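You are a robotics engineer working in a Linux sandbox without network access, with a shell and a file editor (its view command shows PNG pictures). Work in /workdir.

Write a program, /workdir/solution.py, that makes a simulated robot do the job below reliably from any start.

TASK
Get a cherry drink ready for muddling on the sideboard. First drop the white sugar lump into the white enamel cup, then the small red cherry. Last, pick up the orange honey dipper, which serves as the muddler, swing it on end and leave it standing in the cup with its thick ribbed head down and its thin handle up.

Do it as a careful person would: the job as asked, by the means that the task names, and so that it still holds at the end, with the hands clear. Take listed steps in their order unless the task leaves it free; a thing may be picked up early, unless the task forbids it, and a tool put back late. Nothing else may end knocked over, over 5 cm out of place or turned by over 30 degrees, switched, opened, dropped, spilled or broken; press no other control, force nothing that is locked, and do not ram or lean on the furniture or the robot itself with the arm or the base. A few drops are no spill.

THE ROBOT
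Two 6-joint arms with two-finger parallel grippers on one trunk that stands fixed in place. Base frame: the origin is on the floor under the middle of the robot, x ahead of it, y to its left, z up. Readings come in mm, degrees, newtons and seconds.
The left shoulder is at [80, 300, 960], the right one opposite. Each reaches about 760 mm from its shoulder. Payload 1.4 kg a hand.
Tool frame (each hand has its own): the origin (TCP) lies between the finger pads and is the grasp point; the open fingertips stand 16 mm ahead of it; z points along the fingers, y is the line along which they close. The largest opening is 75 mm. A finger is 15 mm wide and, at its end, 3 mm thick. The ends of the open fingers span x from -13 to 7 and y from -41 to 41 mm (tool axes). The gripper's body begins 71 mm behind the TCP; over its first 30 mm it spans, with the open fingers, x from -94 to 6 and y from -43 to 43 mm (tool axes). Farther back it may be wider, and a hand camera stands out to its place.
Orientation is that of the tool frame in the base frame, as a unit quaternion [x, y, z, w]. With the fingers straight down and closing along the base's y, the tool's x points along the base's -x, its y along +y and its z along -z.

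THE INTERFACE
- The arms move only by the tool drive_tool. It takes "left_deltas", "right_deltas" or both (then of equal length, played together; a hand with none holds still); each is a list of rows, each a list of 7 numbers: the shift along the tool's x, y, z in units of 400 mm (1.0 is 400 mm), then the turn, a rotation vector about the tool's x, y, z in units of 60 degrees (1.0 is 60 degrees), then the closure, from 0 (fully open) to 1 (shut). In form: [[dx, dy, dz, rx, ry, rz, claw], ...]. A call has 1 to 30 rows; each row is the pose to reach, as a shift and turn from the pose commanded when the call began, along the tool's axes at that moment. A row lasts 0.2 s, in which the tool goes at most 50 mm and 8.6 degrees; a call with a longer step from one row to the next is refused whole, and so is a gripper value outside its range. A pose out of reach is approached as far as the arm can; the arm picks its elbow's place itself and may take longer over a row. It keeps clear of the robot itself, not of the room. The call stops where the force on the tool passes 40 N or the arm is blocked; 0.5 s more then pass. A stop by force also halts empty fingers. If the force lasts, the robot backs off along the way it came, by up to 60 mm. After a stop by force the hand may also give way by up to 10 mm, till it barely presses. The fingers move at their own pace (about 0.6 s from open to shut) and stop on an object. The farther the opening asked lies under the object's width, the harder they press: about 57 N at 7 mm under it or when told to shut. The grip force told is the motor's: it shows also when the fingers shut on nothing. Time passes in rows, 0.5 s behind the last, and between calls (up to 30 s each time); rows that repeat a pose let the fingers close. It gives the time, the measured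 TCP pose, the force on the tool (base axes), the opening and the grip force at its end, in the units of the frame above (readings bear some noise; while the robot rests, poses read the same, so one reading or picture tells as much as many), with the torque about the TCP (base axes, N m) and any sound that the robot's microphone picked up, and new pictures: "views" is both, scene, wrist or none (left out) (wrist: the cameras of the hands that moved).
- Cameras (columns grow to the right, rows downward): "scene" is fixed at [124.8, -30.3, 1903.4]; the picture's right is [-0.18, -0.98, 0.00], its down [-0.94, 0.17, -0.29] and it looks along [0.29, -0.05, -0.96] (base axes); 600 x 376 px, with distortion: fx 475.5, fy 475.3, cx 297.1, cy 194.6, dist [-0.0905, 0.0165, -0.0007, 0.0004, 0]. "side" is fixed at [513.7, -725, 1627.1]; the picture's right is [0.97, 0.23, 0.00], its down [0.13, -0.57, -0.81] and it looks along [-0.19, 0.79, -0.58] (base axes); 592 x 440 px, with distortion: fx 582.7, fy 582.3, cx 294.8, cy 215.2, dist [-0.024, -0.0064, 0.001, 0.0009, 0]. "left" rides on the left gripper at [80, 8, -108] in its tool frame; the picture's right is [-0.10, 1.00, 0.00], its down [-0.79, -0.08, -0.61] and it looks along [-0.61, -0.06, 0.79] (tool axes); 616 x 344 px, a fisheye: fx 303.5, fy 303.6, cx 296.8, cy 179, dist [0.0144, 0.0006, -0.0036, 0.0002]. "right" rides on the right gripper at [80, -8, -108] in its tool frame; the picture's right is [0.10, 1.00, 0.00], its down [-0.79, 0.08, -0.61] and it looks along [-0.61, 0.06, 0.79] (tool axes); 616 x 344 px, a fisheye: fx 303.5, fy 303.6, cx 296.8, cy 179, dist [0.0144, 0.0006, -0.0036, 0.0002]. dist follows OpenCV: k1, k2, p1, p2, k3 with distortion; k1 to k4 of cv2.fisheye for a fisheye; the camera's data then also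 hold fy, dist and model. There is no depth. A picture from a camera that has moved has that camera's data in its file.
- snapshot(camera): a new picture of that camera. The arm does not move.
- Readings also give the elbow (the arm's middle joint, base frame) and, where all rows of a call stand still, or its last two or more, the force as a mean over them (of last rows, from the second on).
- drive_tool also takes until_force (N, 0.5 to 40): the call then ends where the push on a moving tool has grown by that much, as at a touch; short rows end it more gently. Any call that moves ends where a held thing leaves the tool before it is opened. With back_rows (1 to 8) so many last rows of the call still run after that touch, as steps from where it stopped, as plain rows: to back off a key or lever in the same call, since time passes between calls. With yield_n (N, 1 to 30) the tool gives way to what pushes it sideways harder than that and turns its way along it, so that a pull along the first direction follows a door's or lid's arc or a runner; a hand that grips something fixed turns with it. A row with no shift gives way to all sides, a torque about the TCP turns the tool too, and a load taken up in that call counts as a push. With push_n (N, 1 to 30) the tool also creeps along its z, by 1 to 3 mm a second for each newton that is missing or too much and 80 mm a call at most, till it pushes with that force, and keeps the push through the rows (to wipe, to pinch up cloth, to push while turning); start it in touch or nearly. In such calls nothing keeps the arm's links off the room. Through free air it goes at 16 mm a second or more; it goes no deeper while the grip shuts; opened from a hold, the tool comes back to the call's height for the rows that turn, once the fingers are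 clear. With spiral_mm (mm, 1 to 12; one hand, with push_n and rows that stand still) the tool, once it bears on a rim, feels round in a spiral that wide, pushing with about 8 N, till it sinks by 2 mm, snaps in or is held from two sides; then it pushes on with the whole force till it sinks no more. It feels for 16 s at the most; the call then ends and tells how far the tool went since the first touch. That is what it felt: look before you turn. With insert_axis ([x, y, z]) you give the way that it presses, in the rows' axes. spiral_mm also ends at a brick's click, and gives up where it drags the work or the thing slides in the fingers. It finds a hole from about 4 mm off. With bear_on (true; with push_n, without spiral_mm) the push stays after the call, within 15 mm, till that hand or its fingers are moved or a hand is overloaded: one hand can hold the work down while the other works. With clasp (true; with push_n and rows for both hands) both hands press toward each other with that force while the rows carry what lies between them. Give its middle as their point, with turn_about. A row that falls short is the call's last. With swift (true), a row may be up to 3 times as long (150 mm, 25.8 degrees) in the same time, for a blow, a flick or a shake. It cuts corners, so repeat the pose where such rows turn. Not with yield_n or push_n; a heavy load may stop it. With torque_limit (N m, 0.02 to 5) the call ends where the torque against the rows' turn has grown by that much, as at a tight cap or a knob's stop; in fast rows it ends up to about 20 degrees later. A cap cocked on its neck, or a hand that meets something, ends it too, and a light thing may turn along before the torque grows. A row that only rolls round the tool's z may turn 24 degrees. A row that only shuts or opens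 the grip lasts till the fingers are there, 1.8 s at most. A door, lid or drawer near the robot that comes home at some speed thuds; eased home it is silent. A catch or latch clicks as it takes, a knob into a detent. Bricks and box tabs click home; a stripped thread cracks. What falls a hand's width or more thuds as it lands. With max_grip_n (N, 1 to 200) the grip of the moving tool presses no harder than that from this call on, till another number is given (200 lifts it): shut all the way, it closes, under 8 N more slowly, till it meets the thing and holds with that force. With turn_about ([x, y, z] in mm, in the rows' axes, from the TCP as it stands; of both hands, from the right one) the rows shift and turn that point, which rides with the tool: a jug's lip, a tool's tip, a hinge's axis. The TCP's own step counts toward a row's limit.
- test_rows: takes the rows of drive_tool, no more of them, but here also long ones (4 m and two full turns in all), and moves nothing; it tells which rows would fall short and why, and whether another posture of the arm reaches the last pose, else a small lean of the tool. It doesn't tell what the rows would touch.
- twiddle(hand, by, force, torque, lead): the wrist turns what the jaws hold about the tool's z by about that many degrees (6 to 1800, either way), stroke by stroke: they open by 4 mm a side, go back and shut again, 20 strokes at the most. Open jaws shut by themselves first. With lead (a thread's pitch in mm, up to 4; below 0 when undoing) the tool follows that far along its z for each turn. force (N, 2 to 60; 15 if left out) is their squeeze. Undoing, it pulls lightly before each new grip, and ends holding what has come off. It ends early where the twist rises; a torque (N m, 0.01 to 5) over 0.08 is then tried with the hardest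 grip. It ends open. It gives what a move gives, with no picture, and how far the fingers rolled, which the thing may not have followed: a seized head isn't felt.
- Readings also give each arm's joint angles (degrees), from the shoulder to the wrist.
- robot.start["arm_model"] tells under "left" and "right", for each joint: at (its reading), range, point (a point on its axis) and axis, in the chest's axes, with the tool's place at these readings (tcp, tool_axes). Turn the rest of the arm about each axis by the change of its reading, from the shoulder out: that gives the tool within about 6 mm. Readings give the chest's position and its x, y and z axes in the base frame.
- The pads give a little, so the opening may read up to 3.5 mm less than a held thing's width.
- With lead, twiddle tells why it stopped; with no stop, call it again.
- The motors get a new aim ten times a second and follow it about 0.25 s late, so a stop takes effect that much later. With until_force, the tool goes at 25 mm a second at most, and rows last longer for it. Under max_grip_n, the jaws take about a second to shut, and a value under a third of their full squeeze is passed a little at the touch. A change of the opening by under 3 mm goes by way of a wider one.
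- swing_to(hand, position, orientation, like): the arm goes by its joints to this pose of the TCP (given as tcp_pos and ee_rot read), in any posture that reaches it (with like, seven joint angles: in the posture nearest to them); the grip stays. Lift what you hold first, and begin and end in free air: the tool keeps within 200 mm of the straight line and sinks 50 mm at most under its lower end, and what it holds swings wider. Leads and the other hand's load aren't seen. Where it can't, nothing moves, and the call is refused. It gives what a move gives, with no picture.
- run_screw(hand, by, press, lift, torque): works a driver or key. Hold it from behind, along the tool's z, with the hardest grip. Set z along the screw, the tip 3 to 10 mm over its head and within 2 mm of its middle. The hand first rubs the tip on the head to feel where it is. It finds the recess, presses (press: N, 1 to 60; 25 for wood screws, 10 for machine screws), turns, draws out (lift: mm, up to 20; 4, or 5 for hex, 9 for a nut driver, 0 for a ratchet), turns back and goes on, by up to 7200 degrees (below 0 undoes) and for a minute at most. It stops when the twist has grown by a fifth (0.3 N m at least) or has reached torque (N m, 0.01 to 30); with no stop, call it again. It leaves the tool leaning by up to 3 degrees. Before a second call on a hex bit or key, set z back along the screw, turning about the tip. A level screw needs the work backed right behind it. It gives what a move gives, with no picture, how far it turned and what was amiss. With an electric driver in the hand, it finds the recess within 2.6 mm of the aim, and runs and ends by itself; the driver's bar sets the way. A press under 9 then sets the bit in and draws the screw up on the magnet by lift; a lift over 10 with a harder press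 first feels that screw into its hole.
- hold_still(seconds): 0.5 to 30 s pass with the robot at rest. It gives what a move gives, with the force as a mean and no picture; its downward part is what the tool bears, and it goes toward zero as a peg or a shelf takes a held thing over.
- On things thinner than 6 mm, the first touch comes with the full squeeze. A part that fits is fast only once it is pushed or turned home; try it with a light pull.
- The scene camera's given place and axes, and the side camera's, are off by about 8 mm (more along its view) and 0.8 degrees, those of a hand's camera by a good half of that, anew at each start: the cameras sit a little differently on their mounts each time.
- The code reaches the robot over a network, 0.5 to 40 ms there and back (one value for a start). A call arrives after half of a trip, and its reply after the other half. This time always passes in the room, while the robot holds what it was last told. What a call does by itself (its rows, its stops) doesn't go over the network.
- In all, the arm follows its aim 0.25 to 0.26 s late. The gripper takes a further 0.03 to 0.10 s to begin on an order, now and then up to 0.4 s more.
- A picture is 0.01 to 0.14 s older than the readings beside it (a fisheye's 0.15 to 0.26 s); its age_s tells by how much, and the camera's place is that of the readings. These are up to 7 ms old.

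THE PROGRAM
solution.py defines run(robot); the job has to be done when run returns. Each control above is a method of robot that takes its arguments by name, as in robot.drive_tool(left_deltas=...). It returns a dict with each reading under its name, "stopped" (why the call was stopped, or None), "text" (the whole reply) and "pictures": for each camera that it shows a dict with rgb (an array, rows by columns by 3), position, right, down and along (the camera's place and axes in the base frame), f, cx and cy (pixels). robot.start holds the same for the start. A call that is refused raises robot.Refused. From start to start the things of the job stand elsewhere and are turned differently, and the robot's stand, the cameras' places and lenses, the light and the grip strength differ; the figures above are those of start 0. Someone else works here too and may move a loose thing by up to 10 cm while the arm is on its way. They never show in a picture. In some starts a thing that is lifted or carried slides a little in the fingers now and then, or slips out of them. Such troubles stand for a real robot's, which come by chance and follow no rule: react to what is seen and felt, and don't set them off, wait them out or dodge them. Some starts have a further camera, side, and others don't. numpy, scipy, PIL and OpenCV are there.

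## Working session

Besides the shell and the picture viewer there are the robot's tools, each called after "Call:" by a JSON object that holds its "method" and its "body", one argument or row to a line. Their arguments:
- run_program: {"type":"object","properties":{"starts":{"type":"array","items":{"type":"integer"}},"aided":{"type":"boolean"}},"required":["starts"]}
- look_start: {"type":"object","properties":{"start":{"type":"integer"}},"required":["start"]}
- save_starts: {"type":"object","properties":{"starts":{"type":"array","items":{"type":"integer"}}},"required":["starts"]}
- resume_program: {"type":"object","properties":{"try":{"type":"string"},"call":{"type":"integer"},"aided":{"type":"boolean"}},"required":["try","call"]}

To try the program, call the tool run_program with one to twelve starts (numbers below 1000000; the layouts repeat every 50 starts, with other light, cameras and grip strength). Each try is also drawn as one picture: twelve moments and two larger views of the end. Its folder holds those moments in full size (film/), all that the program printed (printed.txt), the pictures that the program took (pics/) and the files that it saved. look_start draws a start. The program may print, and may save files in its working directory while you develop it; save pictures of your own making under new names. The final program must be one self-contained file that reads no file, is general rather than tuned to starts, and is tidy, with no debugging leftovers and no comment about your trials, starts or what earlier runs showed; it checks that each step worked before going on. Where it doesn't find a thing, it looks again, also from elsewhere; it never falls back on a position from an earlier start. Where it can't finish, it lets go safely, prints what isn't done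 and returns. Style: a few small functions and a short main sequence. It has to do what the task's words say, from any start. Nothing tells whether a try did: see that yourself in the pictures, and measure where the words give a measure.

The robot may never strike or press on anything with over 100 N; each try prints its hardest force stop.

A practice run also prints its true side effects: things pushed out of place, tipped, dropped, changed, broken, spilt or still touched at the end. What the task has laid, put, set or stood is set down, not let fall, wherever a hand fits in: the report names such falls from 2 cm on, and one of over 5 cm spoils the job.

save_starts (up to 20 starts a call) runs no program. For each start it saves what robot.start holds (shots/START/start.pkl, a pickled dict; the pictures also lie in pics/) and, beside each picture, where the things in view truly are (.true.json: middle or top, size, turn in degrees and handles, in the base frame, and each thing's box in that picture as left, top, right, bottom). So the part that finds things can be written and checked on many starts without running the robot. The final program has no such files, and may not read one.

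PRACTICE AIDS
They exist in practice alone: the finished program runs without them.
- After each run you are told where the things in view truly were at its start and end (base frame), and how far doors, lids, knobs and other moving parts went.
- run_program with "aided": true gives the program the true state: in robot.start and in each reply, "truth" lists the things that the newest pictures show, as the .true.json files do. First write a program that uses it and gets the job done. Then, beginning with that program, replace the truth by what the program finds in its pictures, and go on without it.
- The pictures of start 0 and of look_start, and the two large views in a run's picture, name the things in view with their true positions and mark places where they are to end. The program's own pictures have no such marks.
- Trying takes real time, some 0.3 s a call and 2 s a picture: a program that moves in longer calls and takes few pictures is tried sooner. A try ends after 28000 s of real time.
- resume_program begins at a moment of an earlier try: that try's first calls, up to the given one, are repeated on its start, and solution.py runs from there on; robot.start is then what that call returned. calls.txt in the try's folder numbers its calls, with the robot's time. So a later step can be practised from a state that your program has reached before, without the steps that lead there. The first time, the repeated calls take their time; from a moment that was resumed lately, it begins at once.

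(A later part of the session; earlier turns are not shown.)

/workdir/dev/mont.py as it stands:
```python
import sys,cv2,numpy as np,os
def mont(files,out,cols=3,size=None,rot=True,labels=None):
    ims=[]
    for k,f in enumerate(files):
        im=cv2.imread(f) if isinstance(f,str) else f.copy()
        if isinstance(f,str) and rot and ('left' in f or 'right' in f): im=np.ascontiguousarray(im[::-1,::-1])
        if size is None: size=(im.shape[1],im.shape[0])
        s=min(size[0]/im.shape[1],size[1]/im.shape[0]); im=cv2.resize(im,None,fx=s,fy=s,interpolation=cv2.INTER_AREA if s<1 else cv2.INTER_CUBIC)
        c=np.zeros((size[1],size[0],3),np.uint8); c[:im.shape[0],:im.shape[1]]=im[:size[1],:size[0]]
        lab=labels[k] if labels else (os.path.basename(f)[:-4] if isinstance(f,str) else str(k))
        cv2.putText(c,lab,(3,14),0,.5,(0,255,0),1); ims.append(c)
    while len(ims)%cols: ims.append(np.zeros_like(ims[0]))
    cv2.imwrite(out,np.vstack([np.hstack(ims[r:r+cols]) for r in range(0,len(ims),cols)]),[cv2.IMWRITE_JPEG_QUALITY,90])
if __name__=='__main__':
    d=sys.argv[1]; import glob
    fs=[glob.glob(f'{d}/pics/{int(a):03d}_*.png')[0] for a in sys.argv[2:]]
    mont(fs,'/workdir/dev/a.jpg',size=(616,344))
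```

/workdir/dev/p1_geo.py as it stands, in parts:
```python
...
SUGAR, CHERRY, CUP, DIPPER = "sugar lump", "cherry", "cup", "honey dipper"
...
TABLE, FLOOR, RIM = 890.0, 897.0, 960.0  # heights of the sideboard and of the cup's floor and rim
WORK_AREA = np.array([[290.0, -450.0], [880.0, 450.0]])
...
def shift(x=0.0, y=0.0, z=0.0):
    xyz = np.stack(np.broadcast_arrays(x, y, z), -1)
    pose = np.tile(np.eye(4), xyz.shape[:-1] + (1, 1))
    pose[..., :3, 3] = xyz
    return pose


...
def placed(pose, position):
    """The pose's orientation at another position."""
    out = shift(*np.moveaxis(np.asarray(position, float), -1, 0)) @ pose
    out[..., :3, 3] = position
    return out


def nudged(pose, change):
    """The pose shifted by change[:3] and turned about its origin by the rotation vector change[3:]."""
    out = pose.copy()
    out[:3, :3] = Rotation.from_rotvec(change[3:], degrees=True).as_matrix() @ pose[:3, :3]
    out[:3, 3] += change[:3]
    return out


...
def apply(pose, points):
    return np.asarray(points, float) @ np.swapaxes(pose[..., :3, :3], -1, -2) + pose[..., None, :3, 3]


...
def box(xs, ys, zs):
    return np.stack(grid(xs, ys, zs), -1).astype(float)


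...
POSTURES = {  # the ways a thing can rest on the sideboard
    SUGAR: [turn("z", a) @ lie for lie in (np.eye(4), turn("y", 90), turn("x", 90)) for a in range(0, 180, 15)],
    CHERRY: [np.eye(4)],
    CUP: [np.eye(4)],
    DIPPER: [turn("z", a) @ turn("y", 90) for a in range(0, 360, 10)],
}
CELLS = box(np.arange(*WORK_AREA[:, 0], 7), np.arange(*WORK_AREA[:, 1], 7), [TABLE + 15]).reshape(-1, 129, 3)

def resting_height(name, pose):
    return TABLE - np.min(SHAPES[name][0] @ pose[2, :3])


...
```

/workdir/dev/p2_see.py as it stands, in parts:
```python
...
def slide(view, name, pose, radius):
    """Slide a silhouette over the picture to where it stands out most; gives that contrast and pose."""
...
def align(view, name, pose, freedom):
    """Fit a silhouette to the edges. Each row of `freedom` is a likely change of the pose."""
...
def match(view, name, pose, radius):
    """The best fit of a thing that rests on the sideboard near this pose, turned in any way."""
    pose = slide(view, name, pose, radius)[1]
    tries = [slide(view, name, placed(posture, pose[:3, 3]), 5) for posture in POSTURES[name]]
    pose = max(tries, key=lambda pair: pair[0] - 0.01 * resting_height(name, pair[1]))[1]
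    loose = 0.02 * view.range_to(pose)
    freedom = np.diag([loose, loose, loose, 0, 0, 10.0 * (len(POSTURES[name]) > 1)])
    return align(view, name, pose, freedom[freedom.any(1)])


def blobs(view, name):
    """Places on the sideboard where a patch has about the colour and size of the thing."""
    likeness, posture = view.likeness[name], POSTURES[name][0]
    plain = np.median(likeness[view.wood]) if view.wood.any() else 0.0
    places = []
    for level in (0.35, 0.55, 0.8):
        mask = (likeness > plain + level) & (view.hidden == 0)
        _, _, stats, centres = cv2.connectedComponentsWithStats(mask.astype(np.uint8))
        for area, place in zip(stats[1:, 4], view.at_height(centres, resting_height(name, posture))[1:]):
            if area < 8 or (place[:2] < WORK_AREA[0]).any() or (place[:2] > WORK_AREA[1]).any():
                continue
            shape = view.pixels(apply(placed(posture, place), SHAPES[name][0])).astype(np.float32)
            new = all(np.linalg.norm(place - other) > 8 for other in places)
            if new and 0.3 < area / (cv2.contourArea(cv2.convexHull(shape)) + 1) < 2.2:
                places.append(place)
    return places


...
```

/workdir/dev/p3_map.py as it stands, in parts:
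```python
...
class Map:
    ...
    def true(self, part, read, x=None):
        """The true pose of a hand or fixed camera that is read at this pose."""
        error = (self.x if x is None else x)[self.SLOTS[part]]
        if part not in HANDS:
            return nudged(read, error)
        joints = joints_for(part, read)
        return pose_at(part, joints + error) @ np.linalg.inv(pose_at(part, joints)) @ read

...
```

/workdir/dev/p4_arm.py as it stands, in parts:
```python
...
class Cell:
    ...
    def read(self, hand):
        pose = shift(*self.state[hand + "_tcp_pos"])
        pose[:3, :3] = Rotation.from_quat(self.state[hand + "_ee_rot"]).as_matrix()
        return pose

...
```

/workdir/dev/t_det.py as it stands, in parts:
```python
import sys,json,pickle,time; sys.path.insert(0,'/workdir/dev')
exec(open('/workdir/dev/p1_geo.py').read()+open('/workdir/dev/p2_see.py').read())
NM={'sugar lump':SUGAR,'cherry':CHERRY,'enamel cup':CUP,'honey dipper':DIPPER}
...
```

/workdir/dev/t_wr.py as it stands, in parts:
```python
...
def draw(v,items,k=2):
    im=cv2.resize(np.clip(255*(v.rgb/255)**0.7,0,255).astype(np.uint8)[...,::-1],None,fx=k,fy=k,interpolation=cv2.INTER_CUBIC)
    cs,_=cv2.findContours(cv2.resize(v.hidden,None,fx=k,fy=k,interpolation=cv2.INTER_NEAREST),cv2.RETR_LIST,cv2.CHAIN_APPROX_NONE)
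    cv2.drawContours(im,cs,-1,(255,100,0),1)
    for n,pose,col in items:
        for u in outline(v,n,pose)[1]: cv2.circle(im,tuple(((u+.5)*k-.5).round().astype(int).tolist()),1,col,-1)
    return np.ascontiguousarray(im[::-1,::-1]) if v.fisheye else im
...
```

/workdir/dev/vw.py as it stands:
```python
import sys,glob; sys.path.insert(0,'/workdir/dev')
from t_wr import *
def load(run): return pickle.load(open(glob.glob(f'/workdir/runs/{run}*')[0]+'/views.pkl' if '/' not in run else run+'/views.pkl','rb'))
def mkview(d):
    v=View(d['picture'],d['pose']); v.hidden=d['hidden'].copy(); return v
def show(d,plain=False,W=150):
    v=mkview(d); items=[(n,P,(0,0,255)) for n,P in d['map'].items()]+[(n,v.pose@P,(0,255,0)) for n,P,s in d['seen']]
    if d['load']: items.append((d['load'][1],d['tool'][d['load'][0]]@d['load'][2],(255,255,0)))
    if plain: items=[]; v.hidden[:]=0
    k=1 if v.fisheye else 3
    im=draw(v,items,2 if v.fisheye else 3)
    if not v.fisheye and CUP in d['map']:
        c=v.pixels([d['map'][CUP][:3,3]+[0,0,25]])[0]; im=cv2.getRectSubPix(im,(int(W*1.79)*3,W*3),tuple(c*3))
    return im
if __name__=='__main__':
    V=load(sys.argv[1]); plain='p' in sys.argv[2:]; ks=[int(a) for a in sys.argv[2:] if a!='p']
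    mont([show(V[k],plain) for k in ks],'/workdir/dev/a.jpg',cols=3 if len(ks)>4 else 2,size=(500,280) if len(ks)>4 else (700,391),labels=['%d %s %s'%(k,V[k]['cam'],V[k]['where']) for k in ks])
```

```bash
cd /workdir && ls runs && cat dev/t_wr.py | head -60 && grep -n -A60 "PLAN honey" runs/007_start3/log.txt | head -90 | cut -c1-260
```

```text
003_start0
004_start10
004_start2
004_start27
004_start5
005_start10
006_start0
007_start3
import sys,json,pickle,time; sys.path.insert(0,'/workdir/dev')
from t_det import *
from mont import mont
def tool_of(r,h):
    T=np.eye(4); T[:3,:3]=Rotation.from_quat(r[h+'_ee_rot']).as_matrix(); T[:3,3]=r[h+'_tcp_pos']; return T
def wrist_view(r,h,offset=np.zeros(3)):
    p=r['pictures'][h]; T=tool_of(r,h); C=campose(p); C[:3,3]+=T[:3,:3]@offset
    v=View(p,C)
    for s in(1,-1): v.hide(apply(T,finger(s,r[h+'_gripper_width'])))
    v.hide(apply(T,PALM))
    return v,T
def draw(v,items,k=2):
    im=cv2.resize(np.clip(255*(v.rgb/255)**0.7,0,255).astype(np.uint8)[...,::-1],None,fx=k,fy=k,interpolation=cv2.INTER_CUBIC)
    cs,_=cv2.findContours(cv2.resize(v.hidden,None,fx=k,fy=k,interpolation=cv2.INTER_NEAREST),cv2.RETR_LIST,cv2.CHAIN_APPROX_NONE)
    cv2.drawContours(im,cs,-1,(255,100,0),1)
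    for n,pose,col in items:
        for u in outline(v,n,pose)[1]: cv2.circle(im,tuple(((u+.5)*k-.5).round().astype(int).tolist()),1,col,-1)
    return np.ascontiguousarray(im[::-1,::-1]) if v.fisheye else im
if __name__=='__main__':
  np.set_printoptions(precision=2,suppress=True)
  log=pickle.load(open(sys.argv[1],'rb')); ims=[]
  for tag,r in log[1:]:
    for h in HANDS:
      if h not in r.get('pictures',{}): continue
      v,T=wrist_view(r,h); items=[]
      tips=apply(T,[(FINGERTIP+[0,r[h+'_gripper_width']/2,0])*[1,s,1] for s in(1,-1)])
      o=fingertip_offset(v,tips); print(tag,h,'mount',None if o is None else T[:3,:3].T@o)
      for t in r['truth']:
        if t['name'] not in NM: continue
        n=NM[t['name']]; P=true_pose(t); t0=time.time()
        if v.shows(outline(v,n,P)[1]).mean()<.4: continue
        s=match(v,n,[P],35)
        if s is None: print('   ',n,None); items.append((n,P,(0,0,255))); continue
        rr=np.linalg.norm(s.pose[:3,3]-v.pose[:3,3]); r0=np.linalg.norm(P[:3,3]-v.pose[:3,3])
        print('   ',n,difference(P,s.pose).round(1),'range %.0f ratio %.3f sup %.2f'%(r0,rr/r0,s.support),np.sqrt(np.linalg.eigvalsh(s.spread)),'%.2fs'%(time.time()-t0))
        items.append((n,s.pose,(0,255,0)))
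      ims.append(draw(v,items))
  a=int(sys.argv[2]) if len(sys.argv)>2 else 0
  mont(ims[a:a+12],'dev/a.jpg',size=(800,447),cols=3)
92:PLAN honey dipper right direct 61 cost 0.7 tilt -8 bank -10 (28 39 56 82 12 -51)
93-#110 t104 travel<park<bring_in l n12 at (264 300 1014) err (4.0 0.2 4.0 0.1 0.1 -0.2) low 108.0 F (2 -2 1) w 31.6 0.1  
94-#111 t107 travel<calibrate<bring_in r n12 at (450 -251 1048) err (0.2 -1.4 -2.5 -0.4 0.6 -0.5) low 134.4 F (-1 1 -1) w 75.3 0.1  
95-#113 view39 right calibrate<bring_in<pick_up T:
96-#114 t110 travel<calibrate<bring_in r n4 at (448 -248 1072) err (-1.5 2.1 1.9 0.2 -0.8 -0.2) low 154.8 F (-3 2 -3) w 75.3 0.1  
97-#116 view40 right calibrate<bring_in<pick_up T:
98-#117 t113 travel<calibrate<bring_in r n7 at (390 -124 1005) err (-2.3 -0.6 0.4 0.4 -0.1 0.9) low 98.3 F (-4 -2 -4) w 75.3 0.1  
99-#119 view41 right look<calibrate<bring_in T: | hon e8.5 s0.79 | cup e9.5 s0.92
100-#120 t116 travel<calibrate<bring_in r n9 at (443 -118 1012) err (3.6 0.9 6.9 2.6 -5.5 -6.9) low 102.7 F (-7 -3 -4) w 75.3 0.1  
101-#122 view42 right look<calibrate<bring_in T:
102-#123 t120 travel<calibrate<bring_in r n13 at (403 -86 999) err (-4.7 -1.3 -5.8 -0.7 2.7 0.5) low 91.6 F (4 2 1) w 75.3 0.0  
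103-#125 view43 right look<calibrate<bring_in T: | cup e3.1 s0.94 | hon e2.6 s0.84
104-CAL right (0.6 2.7 0.5) (-0.4 0.5 0.4 0.5 1.3 -0.8)
105:PLAN honey dipper right direct 61 cost 0.7 tilt -8 bank -10 (28 39 56 82 12 -51)
106-#126 t126 travel<pick_up r n17 at (444 -149 1013) err (-5.4 5.5 5.4 3.4 -4.1 -7.1) low 103.0 F (-1 1 0) w 28.2 0.1  
107-#127 view44 scene look<pick_up T: | cup e1.1 s0.93
108-#128 view45 side look<pick_up T: | hon e2.3 s0.83
109-#130 view46 right look<pick_up T: | hon e2.1 s0.87
110-#131 t129 reach<pick_up r n4 at (454 -163 960) err (-4.2 -3.1 3.9 -0.8 0.7 0.2) low 50.6 F (4 3 3) w 28.2 0.2  
111-#132 t130 reach<pick_up r n1 at (457 -161 956) err (-0.1 -0.8 -0.6 -0.2 0.1 0.0) low 46.8 F (-3 -1 -1) w 28.2 0.1  
112-#134 view47 right look<pick_up T: | hon e2.8 s0.76
113-#135 t132 reach<pick_up r n2 at (459 -162 923) err (-1.0 1.1 -5.5 -0.2 0.4 0.1) low 14.2 F (1 2 1) w 28.2 0.0  
114-#136 t133 reach<pick_up r n1 at (458 -164 924) err (-1.8 -0.7 -3.9 -0.4 0.6 0.1) low 14.7 F (-4 -2 -1) w 28.2 0.1  
115-#137 t134 reach<pick_up r n1 at (460 -164 925) err (-0.4 -1.0 -2.7 -0.2 0.3 -0.1) low 16.0 F (-2 -1 -2) w 28.2 0.0  
116-#138 t134 reach<pick_up r n1 at (462 -165 929) err (1.6 -1.0 2.1 0.1 -0.1 -0.2) low 20.3 F (4 4 0) w 28.2 0.1  
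117-#140 view48 right look<pick_up T: | hon e2.9 s0.74
118-#141 t136 reach<pick_up r n1 at (462 -164 917) err (0.9 0.7 0.1 0.3 -0.1 -0.1) low 7.7 F (4 3 1) w 28.2 0.0  
119-#143 view49 right look<pick_up T: | hon e2.3 s0.58
120-#144 t139 touch_down<pick_up r n4 at (462 -164 914) err (-0.2 1.6 13.6 0.5 0.2 0.1) low 5.3 F (5 3 1) w 28.2 0.0 {'until_force': 4} STOP in row 2 (right hand): the force on the tool changed by as much as was asked; the 
121-#145 t139 reach<pick_up r n1 at (462 -166 911) err (0.2 -0.5 0.3 -0.1 -0.2 -0.0) low 1.9 F (4 2 2) w 28.2 0.1  
122-#146 t141 set_opening<pick_up r n1 at (463 -167 909) err (0.3 -0.6 -1.7 0.2 -0.0 -0.1) low 1.8 F (5 3 0) w 9.5 38.1 {'max_grip_n': 40} 
123-#147 t142 rise<pick_up r n5 at (449 -156 1009) err (1.8 0.7 4.2 0.9 -1.5 0.3) low 96.4 F (-4 -3 -4) w 9.5 37.6  
124-#149 view50 right pick_up T:hon(443 -185 1007 9)
125-#150 t145 travel<sight_cup<stand_in r n13 at (447 -144 1009) err (55.4 -131.3 -27.0 -23.4 5.3 54.7) low 92.9 F (-4 -3 -3) w 9.4 37.5  
126-   SHORT ['right hand out of reach, approached as far as the arm can: row 3 (row 3: joint 4 at its end (1 is at the shoulder); short by 13.0 mm and 6.0 degrees)', "right joints allow a turn about the tool's z of: [0.0, -70.0]"] (31 38 36 101 12 -43) (41 45
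127-#151 t145 reach<travel<sight_cup r n12 at (444 -140 1008) err (51.8 -126.6 -28.0 -22.4 5.1 52.1) low 90.5 F (-8 -6 -6) w 9.4 38.0  
128-   SHORT ['right hand out of reach, approached as far as the arm can: row 1 (row 1: joint 4 at its end (1 is at the shoulder); short by 6.0 mm and 2.0 degrees)', "right joints allow a turn about the tool's z of: [0.0, -80.0]"] (31 38 36 101 12 -40) (41 45 
129-#152 t146 reach<travel<sight_cup r n10 at (441 -130 1010) err (38.6 -91.2 -20.2 -16.1 2.8 37.5) low 89.2 F (-5 -4 -4) w 9.4 37.3  
130-   SHORT ['right hand out of reach, approached as far as the arm can: row 2 (row 2: joint 4 at its end (1 is at the shoulder); short by 12.0 mm and 5.0 degrees)', "right joints allow a turn about the tool's z of: [0.0, -80.0]"] (32 38 34 101 11 -35) (39 46
131-#153 t147 reach<travel<sight_cup r n9 at (435 -121 1009) err (33.0 -84.2 -21.4 -14.7 2.7 34.3) low 85.9 F (-3 -3 -2) w 9.5 38.2  
132-   SHORT ['right hand out of reach, approached as far as the arm can: row 2 (row 2: joint 4 at its end (1 is at the shoulder); short by 13.0 mm and 5.0 degrees)', "right joints allow a turn about the tool's z of: [10.0, -90.0]"] (33 38 34 101 10 -30) (39 4
133-#154 t148 reach<travel<sight_cup r n6 at (431 -109 1012) err (22.3 -53.0 -12.8 -9.1 0.8 21.8) low 85.5 F (-5 -5 -4) w 9.5 37.6  
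134-   SHORT ['right hand out of reach, approached as far as the arm can: row 2 (row 2: joint 4 at its end (1 is at the shoulder); short by 13.0 mm and 5.0 degrees)', "right joints allow a turn about the tool's z of: [10.0, -90.0]"] (33 38 33 101 10 -24) (37 4
135-#155 t149 reach<travel<sight_cup r n6 at (423 -97 1012) err (15.6 -45.3 -14.2 -7.8 1.0 17.7) low 82.6 F (-3 -2 -3) w 9.5 37.4  
136-   SHORT ['right hand out of reach, approached as far as the arm can: row 2 (row 2: joint 4 at its end (1 is at the shoulder); short by 7.0 mm and 2.0 degrees)', "right joints allow a turn about the tool's z of: [140.0, -100.0]"] (35 38 32 101 9 -17) (38 4
137-SETBACK the right hand does not get to its place
138-#156 t150 set_opening l n1 at (262 299 1014) err (0.1 -0.0 -0.0 0.1 0.0 0.0) low 107.5 F (-1 0 -0) w 54.6 0.0  
139-#157 t152 set_opening r n1 at (424 -96 1012) err (1.3 0.3 -0.0 0.2 -0.4 -0.2) low 99.9 F (1 1 -0) w 55.0 0.0  
140-#158 t154 travel<park<search r n10 at (257 -303 1016) err (-3.2 -3.0 5.8 -0.7 1.8 0.7) low 109.3 F (4 -0 3) w 55.0 0.0  
141-#159 view51 scene look<search T:hon(344 -126 904 90) | cup e0.7 s0.93 | hon e-1.0 s0.98 NEW(369 -137)
142-#160 view52 side look<search T: | hon e3.2 s0.58 | cup e0.6 s0.92
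143:PLAN honey dipper left direct 61 cost 1.5 tilt 48 bank 5 (-70 33 72 48 -41 -46)
144:PLAN honey dipper left direct 61 cost 1.5 tilt 48 bank 5 (-70 33 72 48 -41 -46)
145-#161 t160 travel<pick_up l n17 at (259 -121 1006) err (-1.6 1.8 4.0 -0.2 0.5 -0.1) low 99.1 F (0 7 -3) w 27.5 0.0  
146-#162 view53 scene look<pick_up T: | hon e1.0 s0.97 | cup e0.6 s0.91
147-#163 view54 side look<pick_up T: | hon e2.7 s0.61 | cup e0.5 s0.94
148-#165 view55 left look<pick_up T: | hon e3.3 s0.85 | cup e2.5 s0.79
149-SETBACK the honey dipper is not where it was
150-#166 t164 set_opening l n1 at (258 -122 1004) err (0.5 0.3 0.2 -0.0 0.0 0.1) low 96.8 F (0 0 -1) w 54.9 0.1  
151-#167 t164 set_opening r n1 at (256 -303 1016) err (-0.0 0.0 -0.1 0.0 0.0 -0.0) low 109.0 F (2 0 1) w 55.0 0.1  
152:PLAN honey dipper right direct 61 cost 0.8 tilt -8 bank 15 (12 36 62 82 -17 27)
153-#168 t169 travel<park<bring_in l n17 at (263 298 1007) err (2.6 -2.3 -2.7 0.6 -0.7 -0.1) low 100.9 F (4 -1 1) w 54.9 0.1  
154:PLAN honey dipper right direct 61 cost 0.8 tilt -8 bank 15 (12 36 62 82 -17 27)
155-#169 t171 travel<pick_up r n8 at (415 -190 1010) err (-8.0 -8.8 2.1 -0.9 -2.6 0.2) low 99.8 F (-6 -1 -3) w 27.6 0.0  
156-#170 t172 reach<travel<pick_up r n1 at (419 -189 1008) err (-4.2 -7.6 0.2 -0.7 -2.5 0.2) low 97.9 F (-7 -1 -5) w 27.6 0.0  
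157-#171 view56 scene look<pick_up T: | hon e0.3 s0.98 | cup e0.4 s0.93
158-#172 view57 side look<pick_up T:
159-#174 view58 right look<pick_up T: | cup e5.0 s0.94
160-SETBACK the honey dipper is not where it was
161-#175 t174 set_opening l n1 at (262 298 1007) err (-0.1 0.1 -0.0 0.0 -0.0 -0.0) low 100.7 F (3 -1 1) w 54.9 0.1  
162-#176 t176 set_opening r n1 at (421 -189 1011) err (1.4 -0.3 -0.2 0.1 -0.4 -0.1) low 96.9 F (0 -0 -0) w 55.1 0.0  
163:PLAN honey dipper left direct 61 cost 1.5 tilt 48 bank 5 (-70 30 77 42 -39 -40)
164-#177 t178 travel<park<bring_in r n7 at (253 -297 1015) err (-7.0 3.0 5.5 0.4 2.1 0.0) low 109.1 F (5 0 3) w 55.1 0.1  
165:PLAN honey dipper left direct 61 cost 1.5 tilt 48 bank 5 (-70 30 77 42 -39 -40)
166-#178 t182 travel<pick_up l n17 at (259 -112 1009) err (-2.2 3.3 6.8 -0.4 0.6 -0.3) low 102.0 F (-1 8 -4) w 27.6 0.0  
167-#179 view59 scene look<pick_up T: | hon e0.4 s0.90 | cup e0.3 s0.91
168-#180 view60 side look<pick_up T: | hon e1.6 s0.55 | cup e0.6 s0.92
169-#182 view61 left look<pick_up T: | hon e0.8 s0.87 | cup e1.0 s0.89
170-#183 t186 reach<pick_up l n4 at (283 -121 958) err (0.5 -4.6 5.2 -1.1 -0.8 0.2) low 52.2 F (1 0 3) w 27.6 0.1  
171-#184 t186 reach<pick_up l n1 at (283 -117 953) err (0.2 -0.3 -0.9 0.0 -0.3 0.3) low 46.9 F (0 0 0) w 27.6 0.0  
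172-#186 view62 left look<pick_up T: | hon e1.7 s0.85 | cup e1.0 s0.59
173-#187 t189 reach<pick_up l n2 at (294 -117 927) err (-0.8 0.6 0.8 0.4 0.0 -0.1) low 20.4 F (-2 0 2) w 27.6 0.0  
174-#189 view63 left look<pick_up T: | hon e0.8 s0.73
175-   MISSING {'cup'}
176-#190 t191 reach<pick_up l n1 at (299 -118 914) err (-0.8 -0.2 -0.0 0.1 -0.1 0.1) low 7.6 F (-1 2 2) w 27.6 0.1  
177-#192 view64 left look<pick_up T: | hon e1.4 s0.80
178-   MISSING {'cup'}
179-SETBACK the honey dipper is not where it was
180-#193 t193 set_opening l n1 at (299 -118 912) err (-0.1 0.3 -2.4 -0.1 0.3 -0.2) low 4.6 F (-1 -1 0) w 54.5 0.3  
181-#194 t195 rise l n5 at (261 -113 988) err (2.4 0.6 -14.1 1.5 1.2 -0.1) low 79.1 F (0 2 -3) w 54.5 0.1  
```

```bash
cd /workdir && python3 dev/t_plan.py 2>&1 | cut -c1-200
```

```text
0 0 631 l c1.5 t16 b0 e87 | l c1.5 t20 b0 e36 | l c2.8 t-24 b-15 e48 | 1.0s
1 0 338 l c2.2 t52 b0 e109 | l c6.7 t52 b8 e26 | r*0 c8.5 t44 b-5 e31 ->(463,149) l c1.0 t-8 b0 e69 | 1.6s
2 0 369 l c1.4 t16 b0 e91 | l c1.4 t16 b0 e50 | r c2.1 t44 b-5 e102 | 0.9s
3 0 320 l c1.4 t16 b0 e88 | l c1.4 t20 b0 e41 | r c0.6 t-8 b-10 e58 | 0.9s
4 0 0 l c1.6 t16 b0 e77 | l c1.6 t16 b0 e49 | r*0 c8.3 t40 b5 e30 ->(433,120) l c0.4 t-12 b-5 e73 | 1.6s
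5 0 446 l c1.8 t20 b0 e64 | l c1.8 t16 b0 e64 | r c0.9 t-8 b-15 e27 | 0.7s
6 0 76 r c2.2 t36 b0 e34 | l c2.4 t16 b0 e41 | r c0.4 t-12 b-5 e71 | 0.7s
7 0 450 l c1.8 t32 b0 e51 | l c1.6 t28 b0 e36 | l c1.0 t-16 b0 e53 | 0.9s
8 0 192 l c1.7 t16 b0 e91 | l c1.7 t28 b0 e29 | r*0 c8.0 t20 b0 e46 ->(337,120) l c0.4 t-12 b0 e95 | 1.6s
9 0 448 l c2.3 t16 b0 e77 | r c1.9 t44 b0 e27 | FAIL no hand can get at the honey dipper | 0.6s
10 0 320 l c1.6 t16 b0 e88 | l c1.6 t16 b0 e54 | r*0 c8.1 t28 b0 e29 ->(386,59) l c0.4 t-12 b0 e79 | 1.3s
11 0 94 l c2.3 t52 b0 e87 | l c1.6 t16 b0 e70 | r c2.6 t40 b-15 e98 | 0.9s
12 0 440 l c1.9 t16 b0 e80 | l c2.4 t48 b0 e55 | r c3.0 t-24 b20 e118 | 0.7s
13 0 470 l c1.4 t16 b0 e41 | l c1.4 t16 b0 e96 | r c0.4 t-8 b0 e93 | 0.9s
14 0 400 l c1.9 t16 b0 e45 | l c2.1 t36 b0 e31 | r*61 c10.1 t8 b20 e14 ->(495,-90) r c0.5 t-12 b10 e57 | 1.2s
15 0 355 l c1.9 t32 b0 e86 | l c1.5 t24 b0 e57 | r*61 c8.6 t16 b-20 e33 ->(437,-150) r c0.4 t-12 b-5 e74 | 1.4s
16 0 266 l c1.4 t16 b0 e68 | l c1.7 t40 b0 e45 | r*61 c10.7 t24 b-30 e26 ->(454,120) l c0.5 t-12 b0 e73 | 1.4s
17 0 339 r c1.8 t24 b0 e52 | l c2.1 t16 b0 e58 | r c0.7 t-16 b0 e101 | 0.6s
18 0 586 l c1.6 t20 b0 e55 | l c4.0 t40 b0 e27 | r c5.3 t-4 b-40 e10 | 0.6s
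19 0 402 l c2.8 t44 b0 e32 | l c2.1 t20 b0 e45 | r*0 c8.0 t24 b0 e37 ->(528,-210) r c0.4 t-12 b-5 e60 | 1.2s
20 0 291 l c1.5 t32 b0 e28 | l c1.4 t16 b0 e48 | r*0 c8.0 t16 b0 e49 ->(438,-150) r c0.8 t-8 b5 e60 | 1.7s
21 0 359 l c2.0 t48 b0 e28 | l c1.7 t36 b0 e30 | r*0 c8.0 t16 b5 e66 ->(464,-149) r c1.1 t-8 b5 e48 | 1.5s
22 0 275 l c1.4 t16 b0 e60 | l c1.7 t40 b0 e32 | r c1.3 t-8 b-25 e27 | 1.0s
23 0 510 l c1.5 t16 b0 e45 | l c1.5 t28 b0 e37 | r c0.5 t-12 b-5 e81 | 0.9s
24 0 213 l c1.7 t36 b0 e39 | l c1.4 t16 b0 e48 | r*0 c8.1 t32 b0 e36 ->(394,149) l c0.7 t-8 b-15 e106 | 2.2s
25 0 417 l c1.5 t16 b0 e56 | l c2.2 t52 b0 e27 | r*61 c9.9 t28 b-25 e27 ->(517,-210) r c0.5 t-8 b-10 e57 | 1.7s
26 0 334 l c4.5 t48 b0 e26 | l c1.4 t16 b0 e61 | r c1.5 t-12 b-15 e23 | 1.0s
27 0 311 l c1.6 t24 b0 e51 | l c1.6 t16 b0 e92 | r*0 c8.1 t24 b5 e30 ->(400,60) l c0.4 t-12 b0 e74 | 1.5s
28 0 261 l c1.8 t16 b0 e51 | l c1.5 t16 b0 e64 | l c2.8 t-4 b35 e22 | 1.2s
29 0 455 l c1.9 t16 b0 e63 | l c2.3 t36 b0 e57 | r c1.4 t-8 b25 e31 | 0.9s
30 0 298 l c1.9 t20 b0 e51 | l c2.2 t40 b0 e34 | r c2.6 t-8 b5 e100 | 1.0s
31 0 338 l c1.4 t16 b0 e87 | l c1.7 t40 b0 e69 | l c1.5 t48 b5 e32 | 1.4s
32 0 227 l c2.9 t44 b0 e30 | l c2.2 t32 b0 e30 | r*0 c8.0 t16 b0 e40 ->(536,-180) r c1.6 t-8 b-25 e23 | 1.5s
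33 0 40 r c2.0 t36 b0 e35 | l c2.1 t28 b0 e29 | l c6.0 t-16 b40 e12 | 0.6s
34 0 378 l c2.2 t28 b0 e36 | l c2.1 t40 b0 e32 | r*0 c8.0 t16 b0 e85 ->(426,-209) r c0.4 t-12 b0 e82 | 1.1s
35 0 254 l c1.6 t16 b0 e62 | l c1.4 t24 b0 e33 | r c2.1 t-8 b-30 e30 | 0.7s
36 0 90 l c1.7 t20 b0 e41 | l c1.7 t16 b0 e47 | r*0 c8.1 t32 b0 e29 ->(420,59) l c0.4 t-12 b-5 e75 | 1.4s
37 0 236 l c1.8 t28 b0 e33 | l c1.9 t36 b0 e33 | l c4.5 t-4 b40 e17 | 0.9s
38 0 438 l c1.7 t16 b0 e55 | l c1.5 t28 b0 e35 | r c3.6 t36 b-15 e82 | 0.8s
39 0 318 l c1.8 t20 b0 e63 | l c1.8 t20 b0 e40 | r c1.0 t-16 b5 e30 | 0.8s
```

```bash
cd /workdir && python3 dev/vw.py 007 49 50 62 64 p && python3 -c "
import json
for i in (0,3,9):
    for t in json.load(open(f'shots/{i}/pics/000_scene.true.json'))['things']:
        if 'dipper' in t['name']: print(t)
"; ls runs/007_start3 runs/007_start3/pics | head -20; tail -5 runs/007_start3/calls.txt | cut -c1-200; nproc
```

```text
{'name': 'honey dipper', 'centre': [387.0, -75.0, 906.0], 'size': [100.0, 28.0, 33.0], 'yaw': -177.0, 'tilt': 0, 'foot_top_z': [890.0, 923.0], 'box': [284, 185, 305, 232]}
{'name': 'honey dipper', 'centre': [454.0, -194.0, 906.0], 'size': [100.0, 28.0, 33.0], 'yaw': 80.0, 'tilt': 0, 'foot_top_z': [890.0, 923.0], 'box': [374, 215, 408, 254]}
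{'name': 'honey dipper', 'centre': [719.0, -88.0, 906.0], 'size': [100.0, 28.0, 33.0], 'yaw': -25.0, 'tilt': 0, 'foot_top_z': [890.0, 923.0], 'box': [416, 177, 462, 194]}
runs/007_start3:
calls.txt
film
film.png
log.txt
pics
printed.txt
solution.py
views.pkl

runs/007_start3/pics:
000_left.json
000_left.png
000_right.json
000_right.png
000_scene.json
000_scene.png
000_side.json
000_side.png
006_scene.json
233 236.1 s drive_tool
234 236.8 s drive_tool
235 240.6 s drive_tool
236 240.6 s snapshot
237 240.9 s snapshot
2
```

View /workdir/dev/a.jpg

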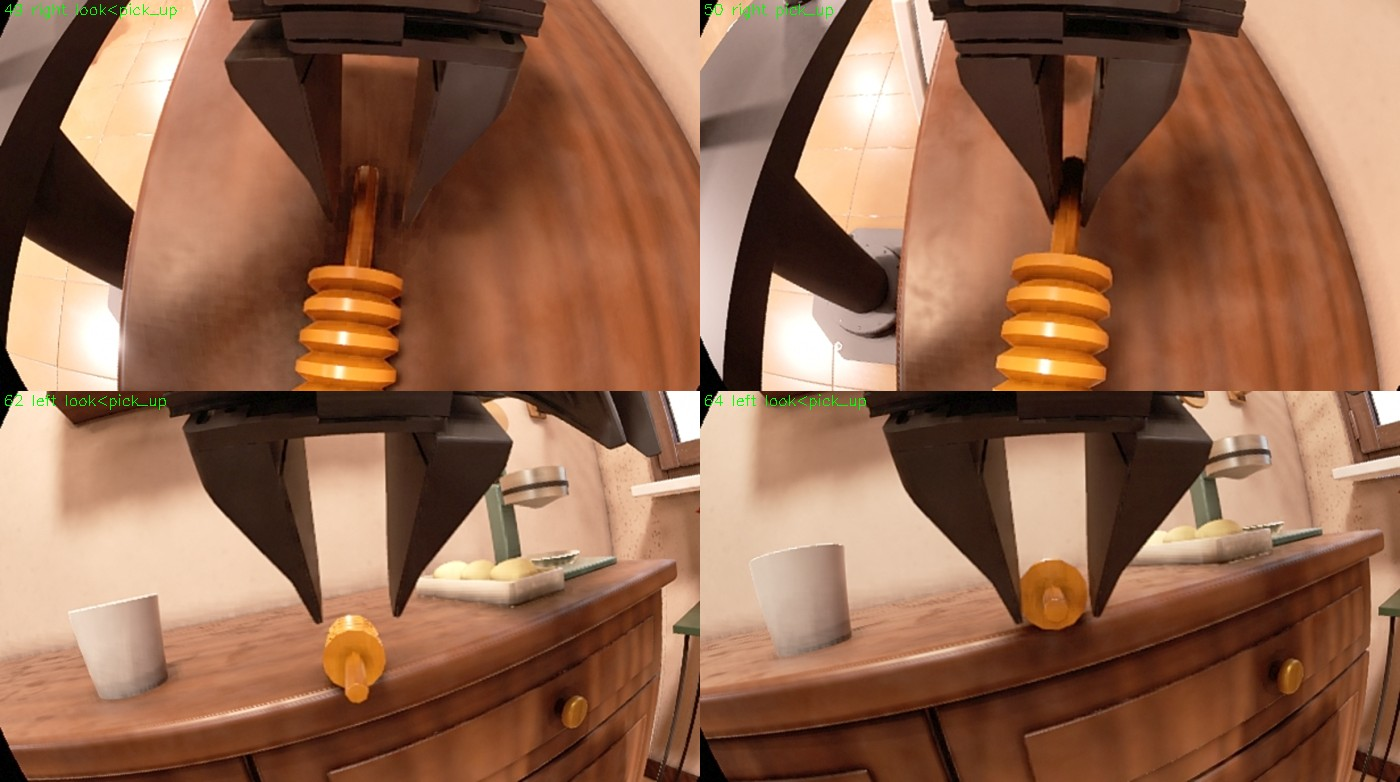

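```bash
cd /workdir && python3 - <<'EOF'
import re
def sub(f,a,b):
    s=open(f).read(); assert s.count(a)==1,(f,a,s.count(a)); open(f,'w').write(s.replace(a,b))
# ---- geo
sub('dev/p1_geo.py','''CELLS = box(np.arange(*WORK_AREA[:, 0], 7), np.arange(*WORK_AREA[:, 1], 7), [TABLE + 15]).reshape(-1, 129, 3)''',
'''CELLS = np.stack(np.meshgrid(*[np.arange(*span, 7) for span in WORK_AREA.T], TABLE + 15, indexing="ij"), -1)[:, :, 0]''')
# ---- see
sub('dev/p2_see.py','''    """The best fit of a thing that rests on the sideboard near this pose, turned in any way."""
    pose = slide(view, name, pose, radius)[1]
    tries = [slide(view, name, placed(posture, pose[:3, 3]), 5) for posture in POSTURES[name]]
    pose = max(tries, key=lambda pair: pair[0] - 0.01 * resting_height(name, pair[1]))[1]
''','''    """The best fit of a thing that rests on the sideboard near this pose, in doubt turned as it is."""
    contrast, pose = slide(view, name, pose, radius)
    tries = [slide(view, name, placed(posture, pose[:3, 3]), 5) for posture in POSTURES[name]]
    pose = max([(contrast + 0.03, pose)] + tries, key=lambda pair: pair[0] - 0.01 * resting_height(name, pair[1]))[1]
''')
sub('dev/p2_see.py','''def blobs(view, name):''','''def match_held(view, pose, pivot, axis):
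    """The best fit of the dipper that was at this pose, if it may have swung about a pivot or slid."""
    swings = [nudged(shift(*pivot), np.r_[0, 0, 0, a * axis]) @ shift(*-pivot) @ pose for a in range(-90, 91, 6)]
    pose = max([slide(view, DIPPER, swung, 16) for swung in swings], key=lambda pair: pair[0])[1]
    swing = np.r_[np.cross(np.radians(axis), pose[:3, 3] - pivot), axis]
    return align(view, DIPPER, pose, np.vstack([5 * swing, 2 * np.eye(6)]))


def blobs(view, name):''')
EOF
cat > /tmp/t_held.py <<'EOF'
import sys; sys.path.insert(0,'/workdir/dev')
from vw import *
np.set_printoptions(precision=1,suppress=True)
V=load('007'); d=V[50]; v=mkview(d); h,n,held=d['load'][:3]; T=d['tool'][h]; P=T@held
piv=apply(P,[[0,0,61]])[0]; t=time.time(); s=match_held(v,P,piv,T[:3,1]); print(time.time()-t,s.support)
print(held[:3,3],held[:3,2]*100); H=np.linalg.inv(T)@s.pose; print(H[:3,3],H[:3,2]*100, apply(H,[[0,0,61]]), apply(held,[[0,0,61]]))
print(P[:3,3],P[:3,2]*100,s.pose[:3,3],s.pose[:3,2]*100,d['truth'][DIPPER])
mont([draw(v,[(n,P,(255,255,0)),(n,s.pose,(0,255,0))])],'dev/a.jpg',cols=1,size=(900,503))
EOF
python3 /tmp/t_held.py
```

```text
0.16716265678405762 0.48739495798319327
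[56.1  0.8 12.5] [-99.   -1.2 -13.7]
[58.  -0.2  1.7] [-99.9   0.2  -3.2] [[-3.  -0.1 -0.3]] [[-4.3 -0.   4.2]]
[ 438.3 -212.4 1003.2] [20.  98.   2.3] [ 436.9 -212.7 1014.2] [20.7 97.5 -8.4] {'name': 'honey dipper', 'centre': [443.0, -185.0, 1007.0], 'size': [100.0, 28.0, 33.0], 'yaw': 79.0, 'tilt': 9, 'foot_top_z': [987.0, 1028.0]}
```

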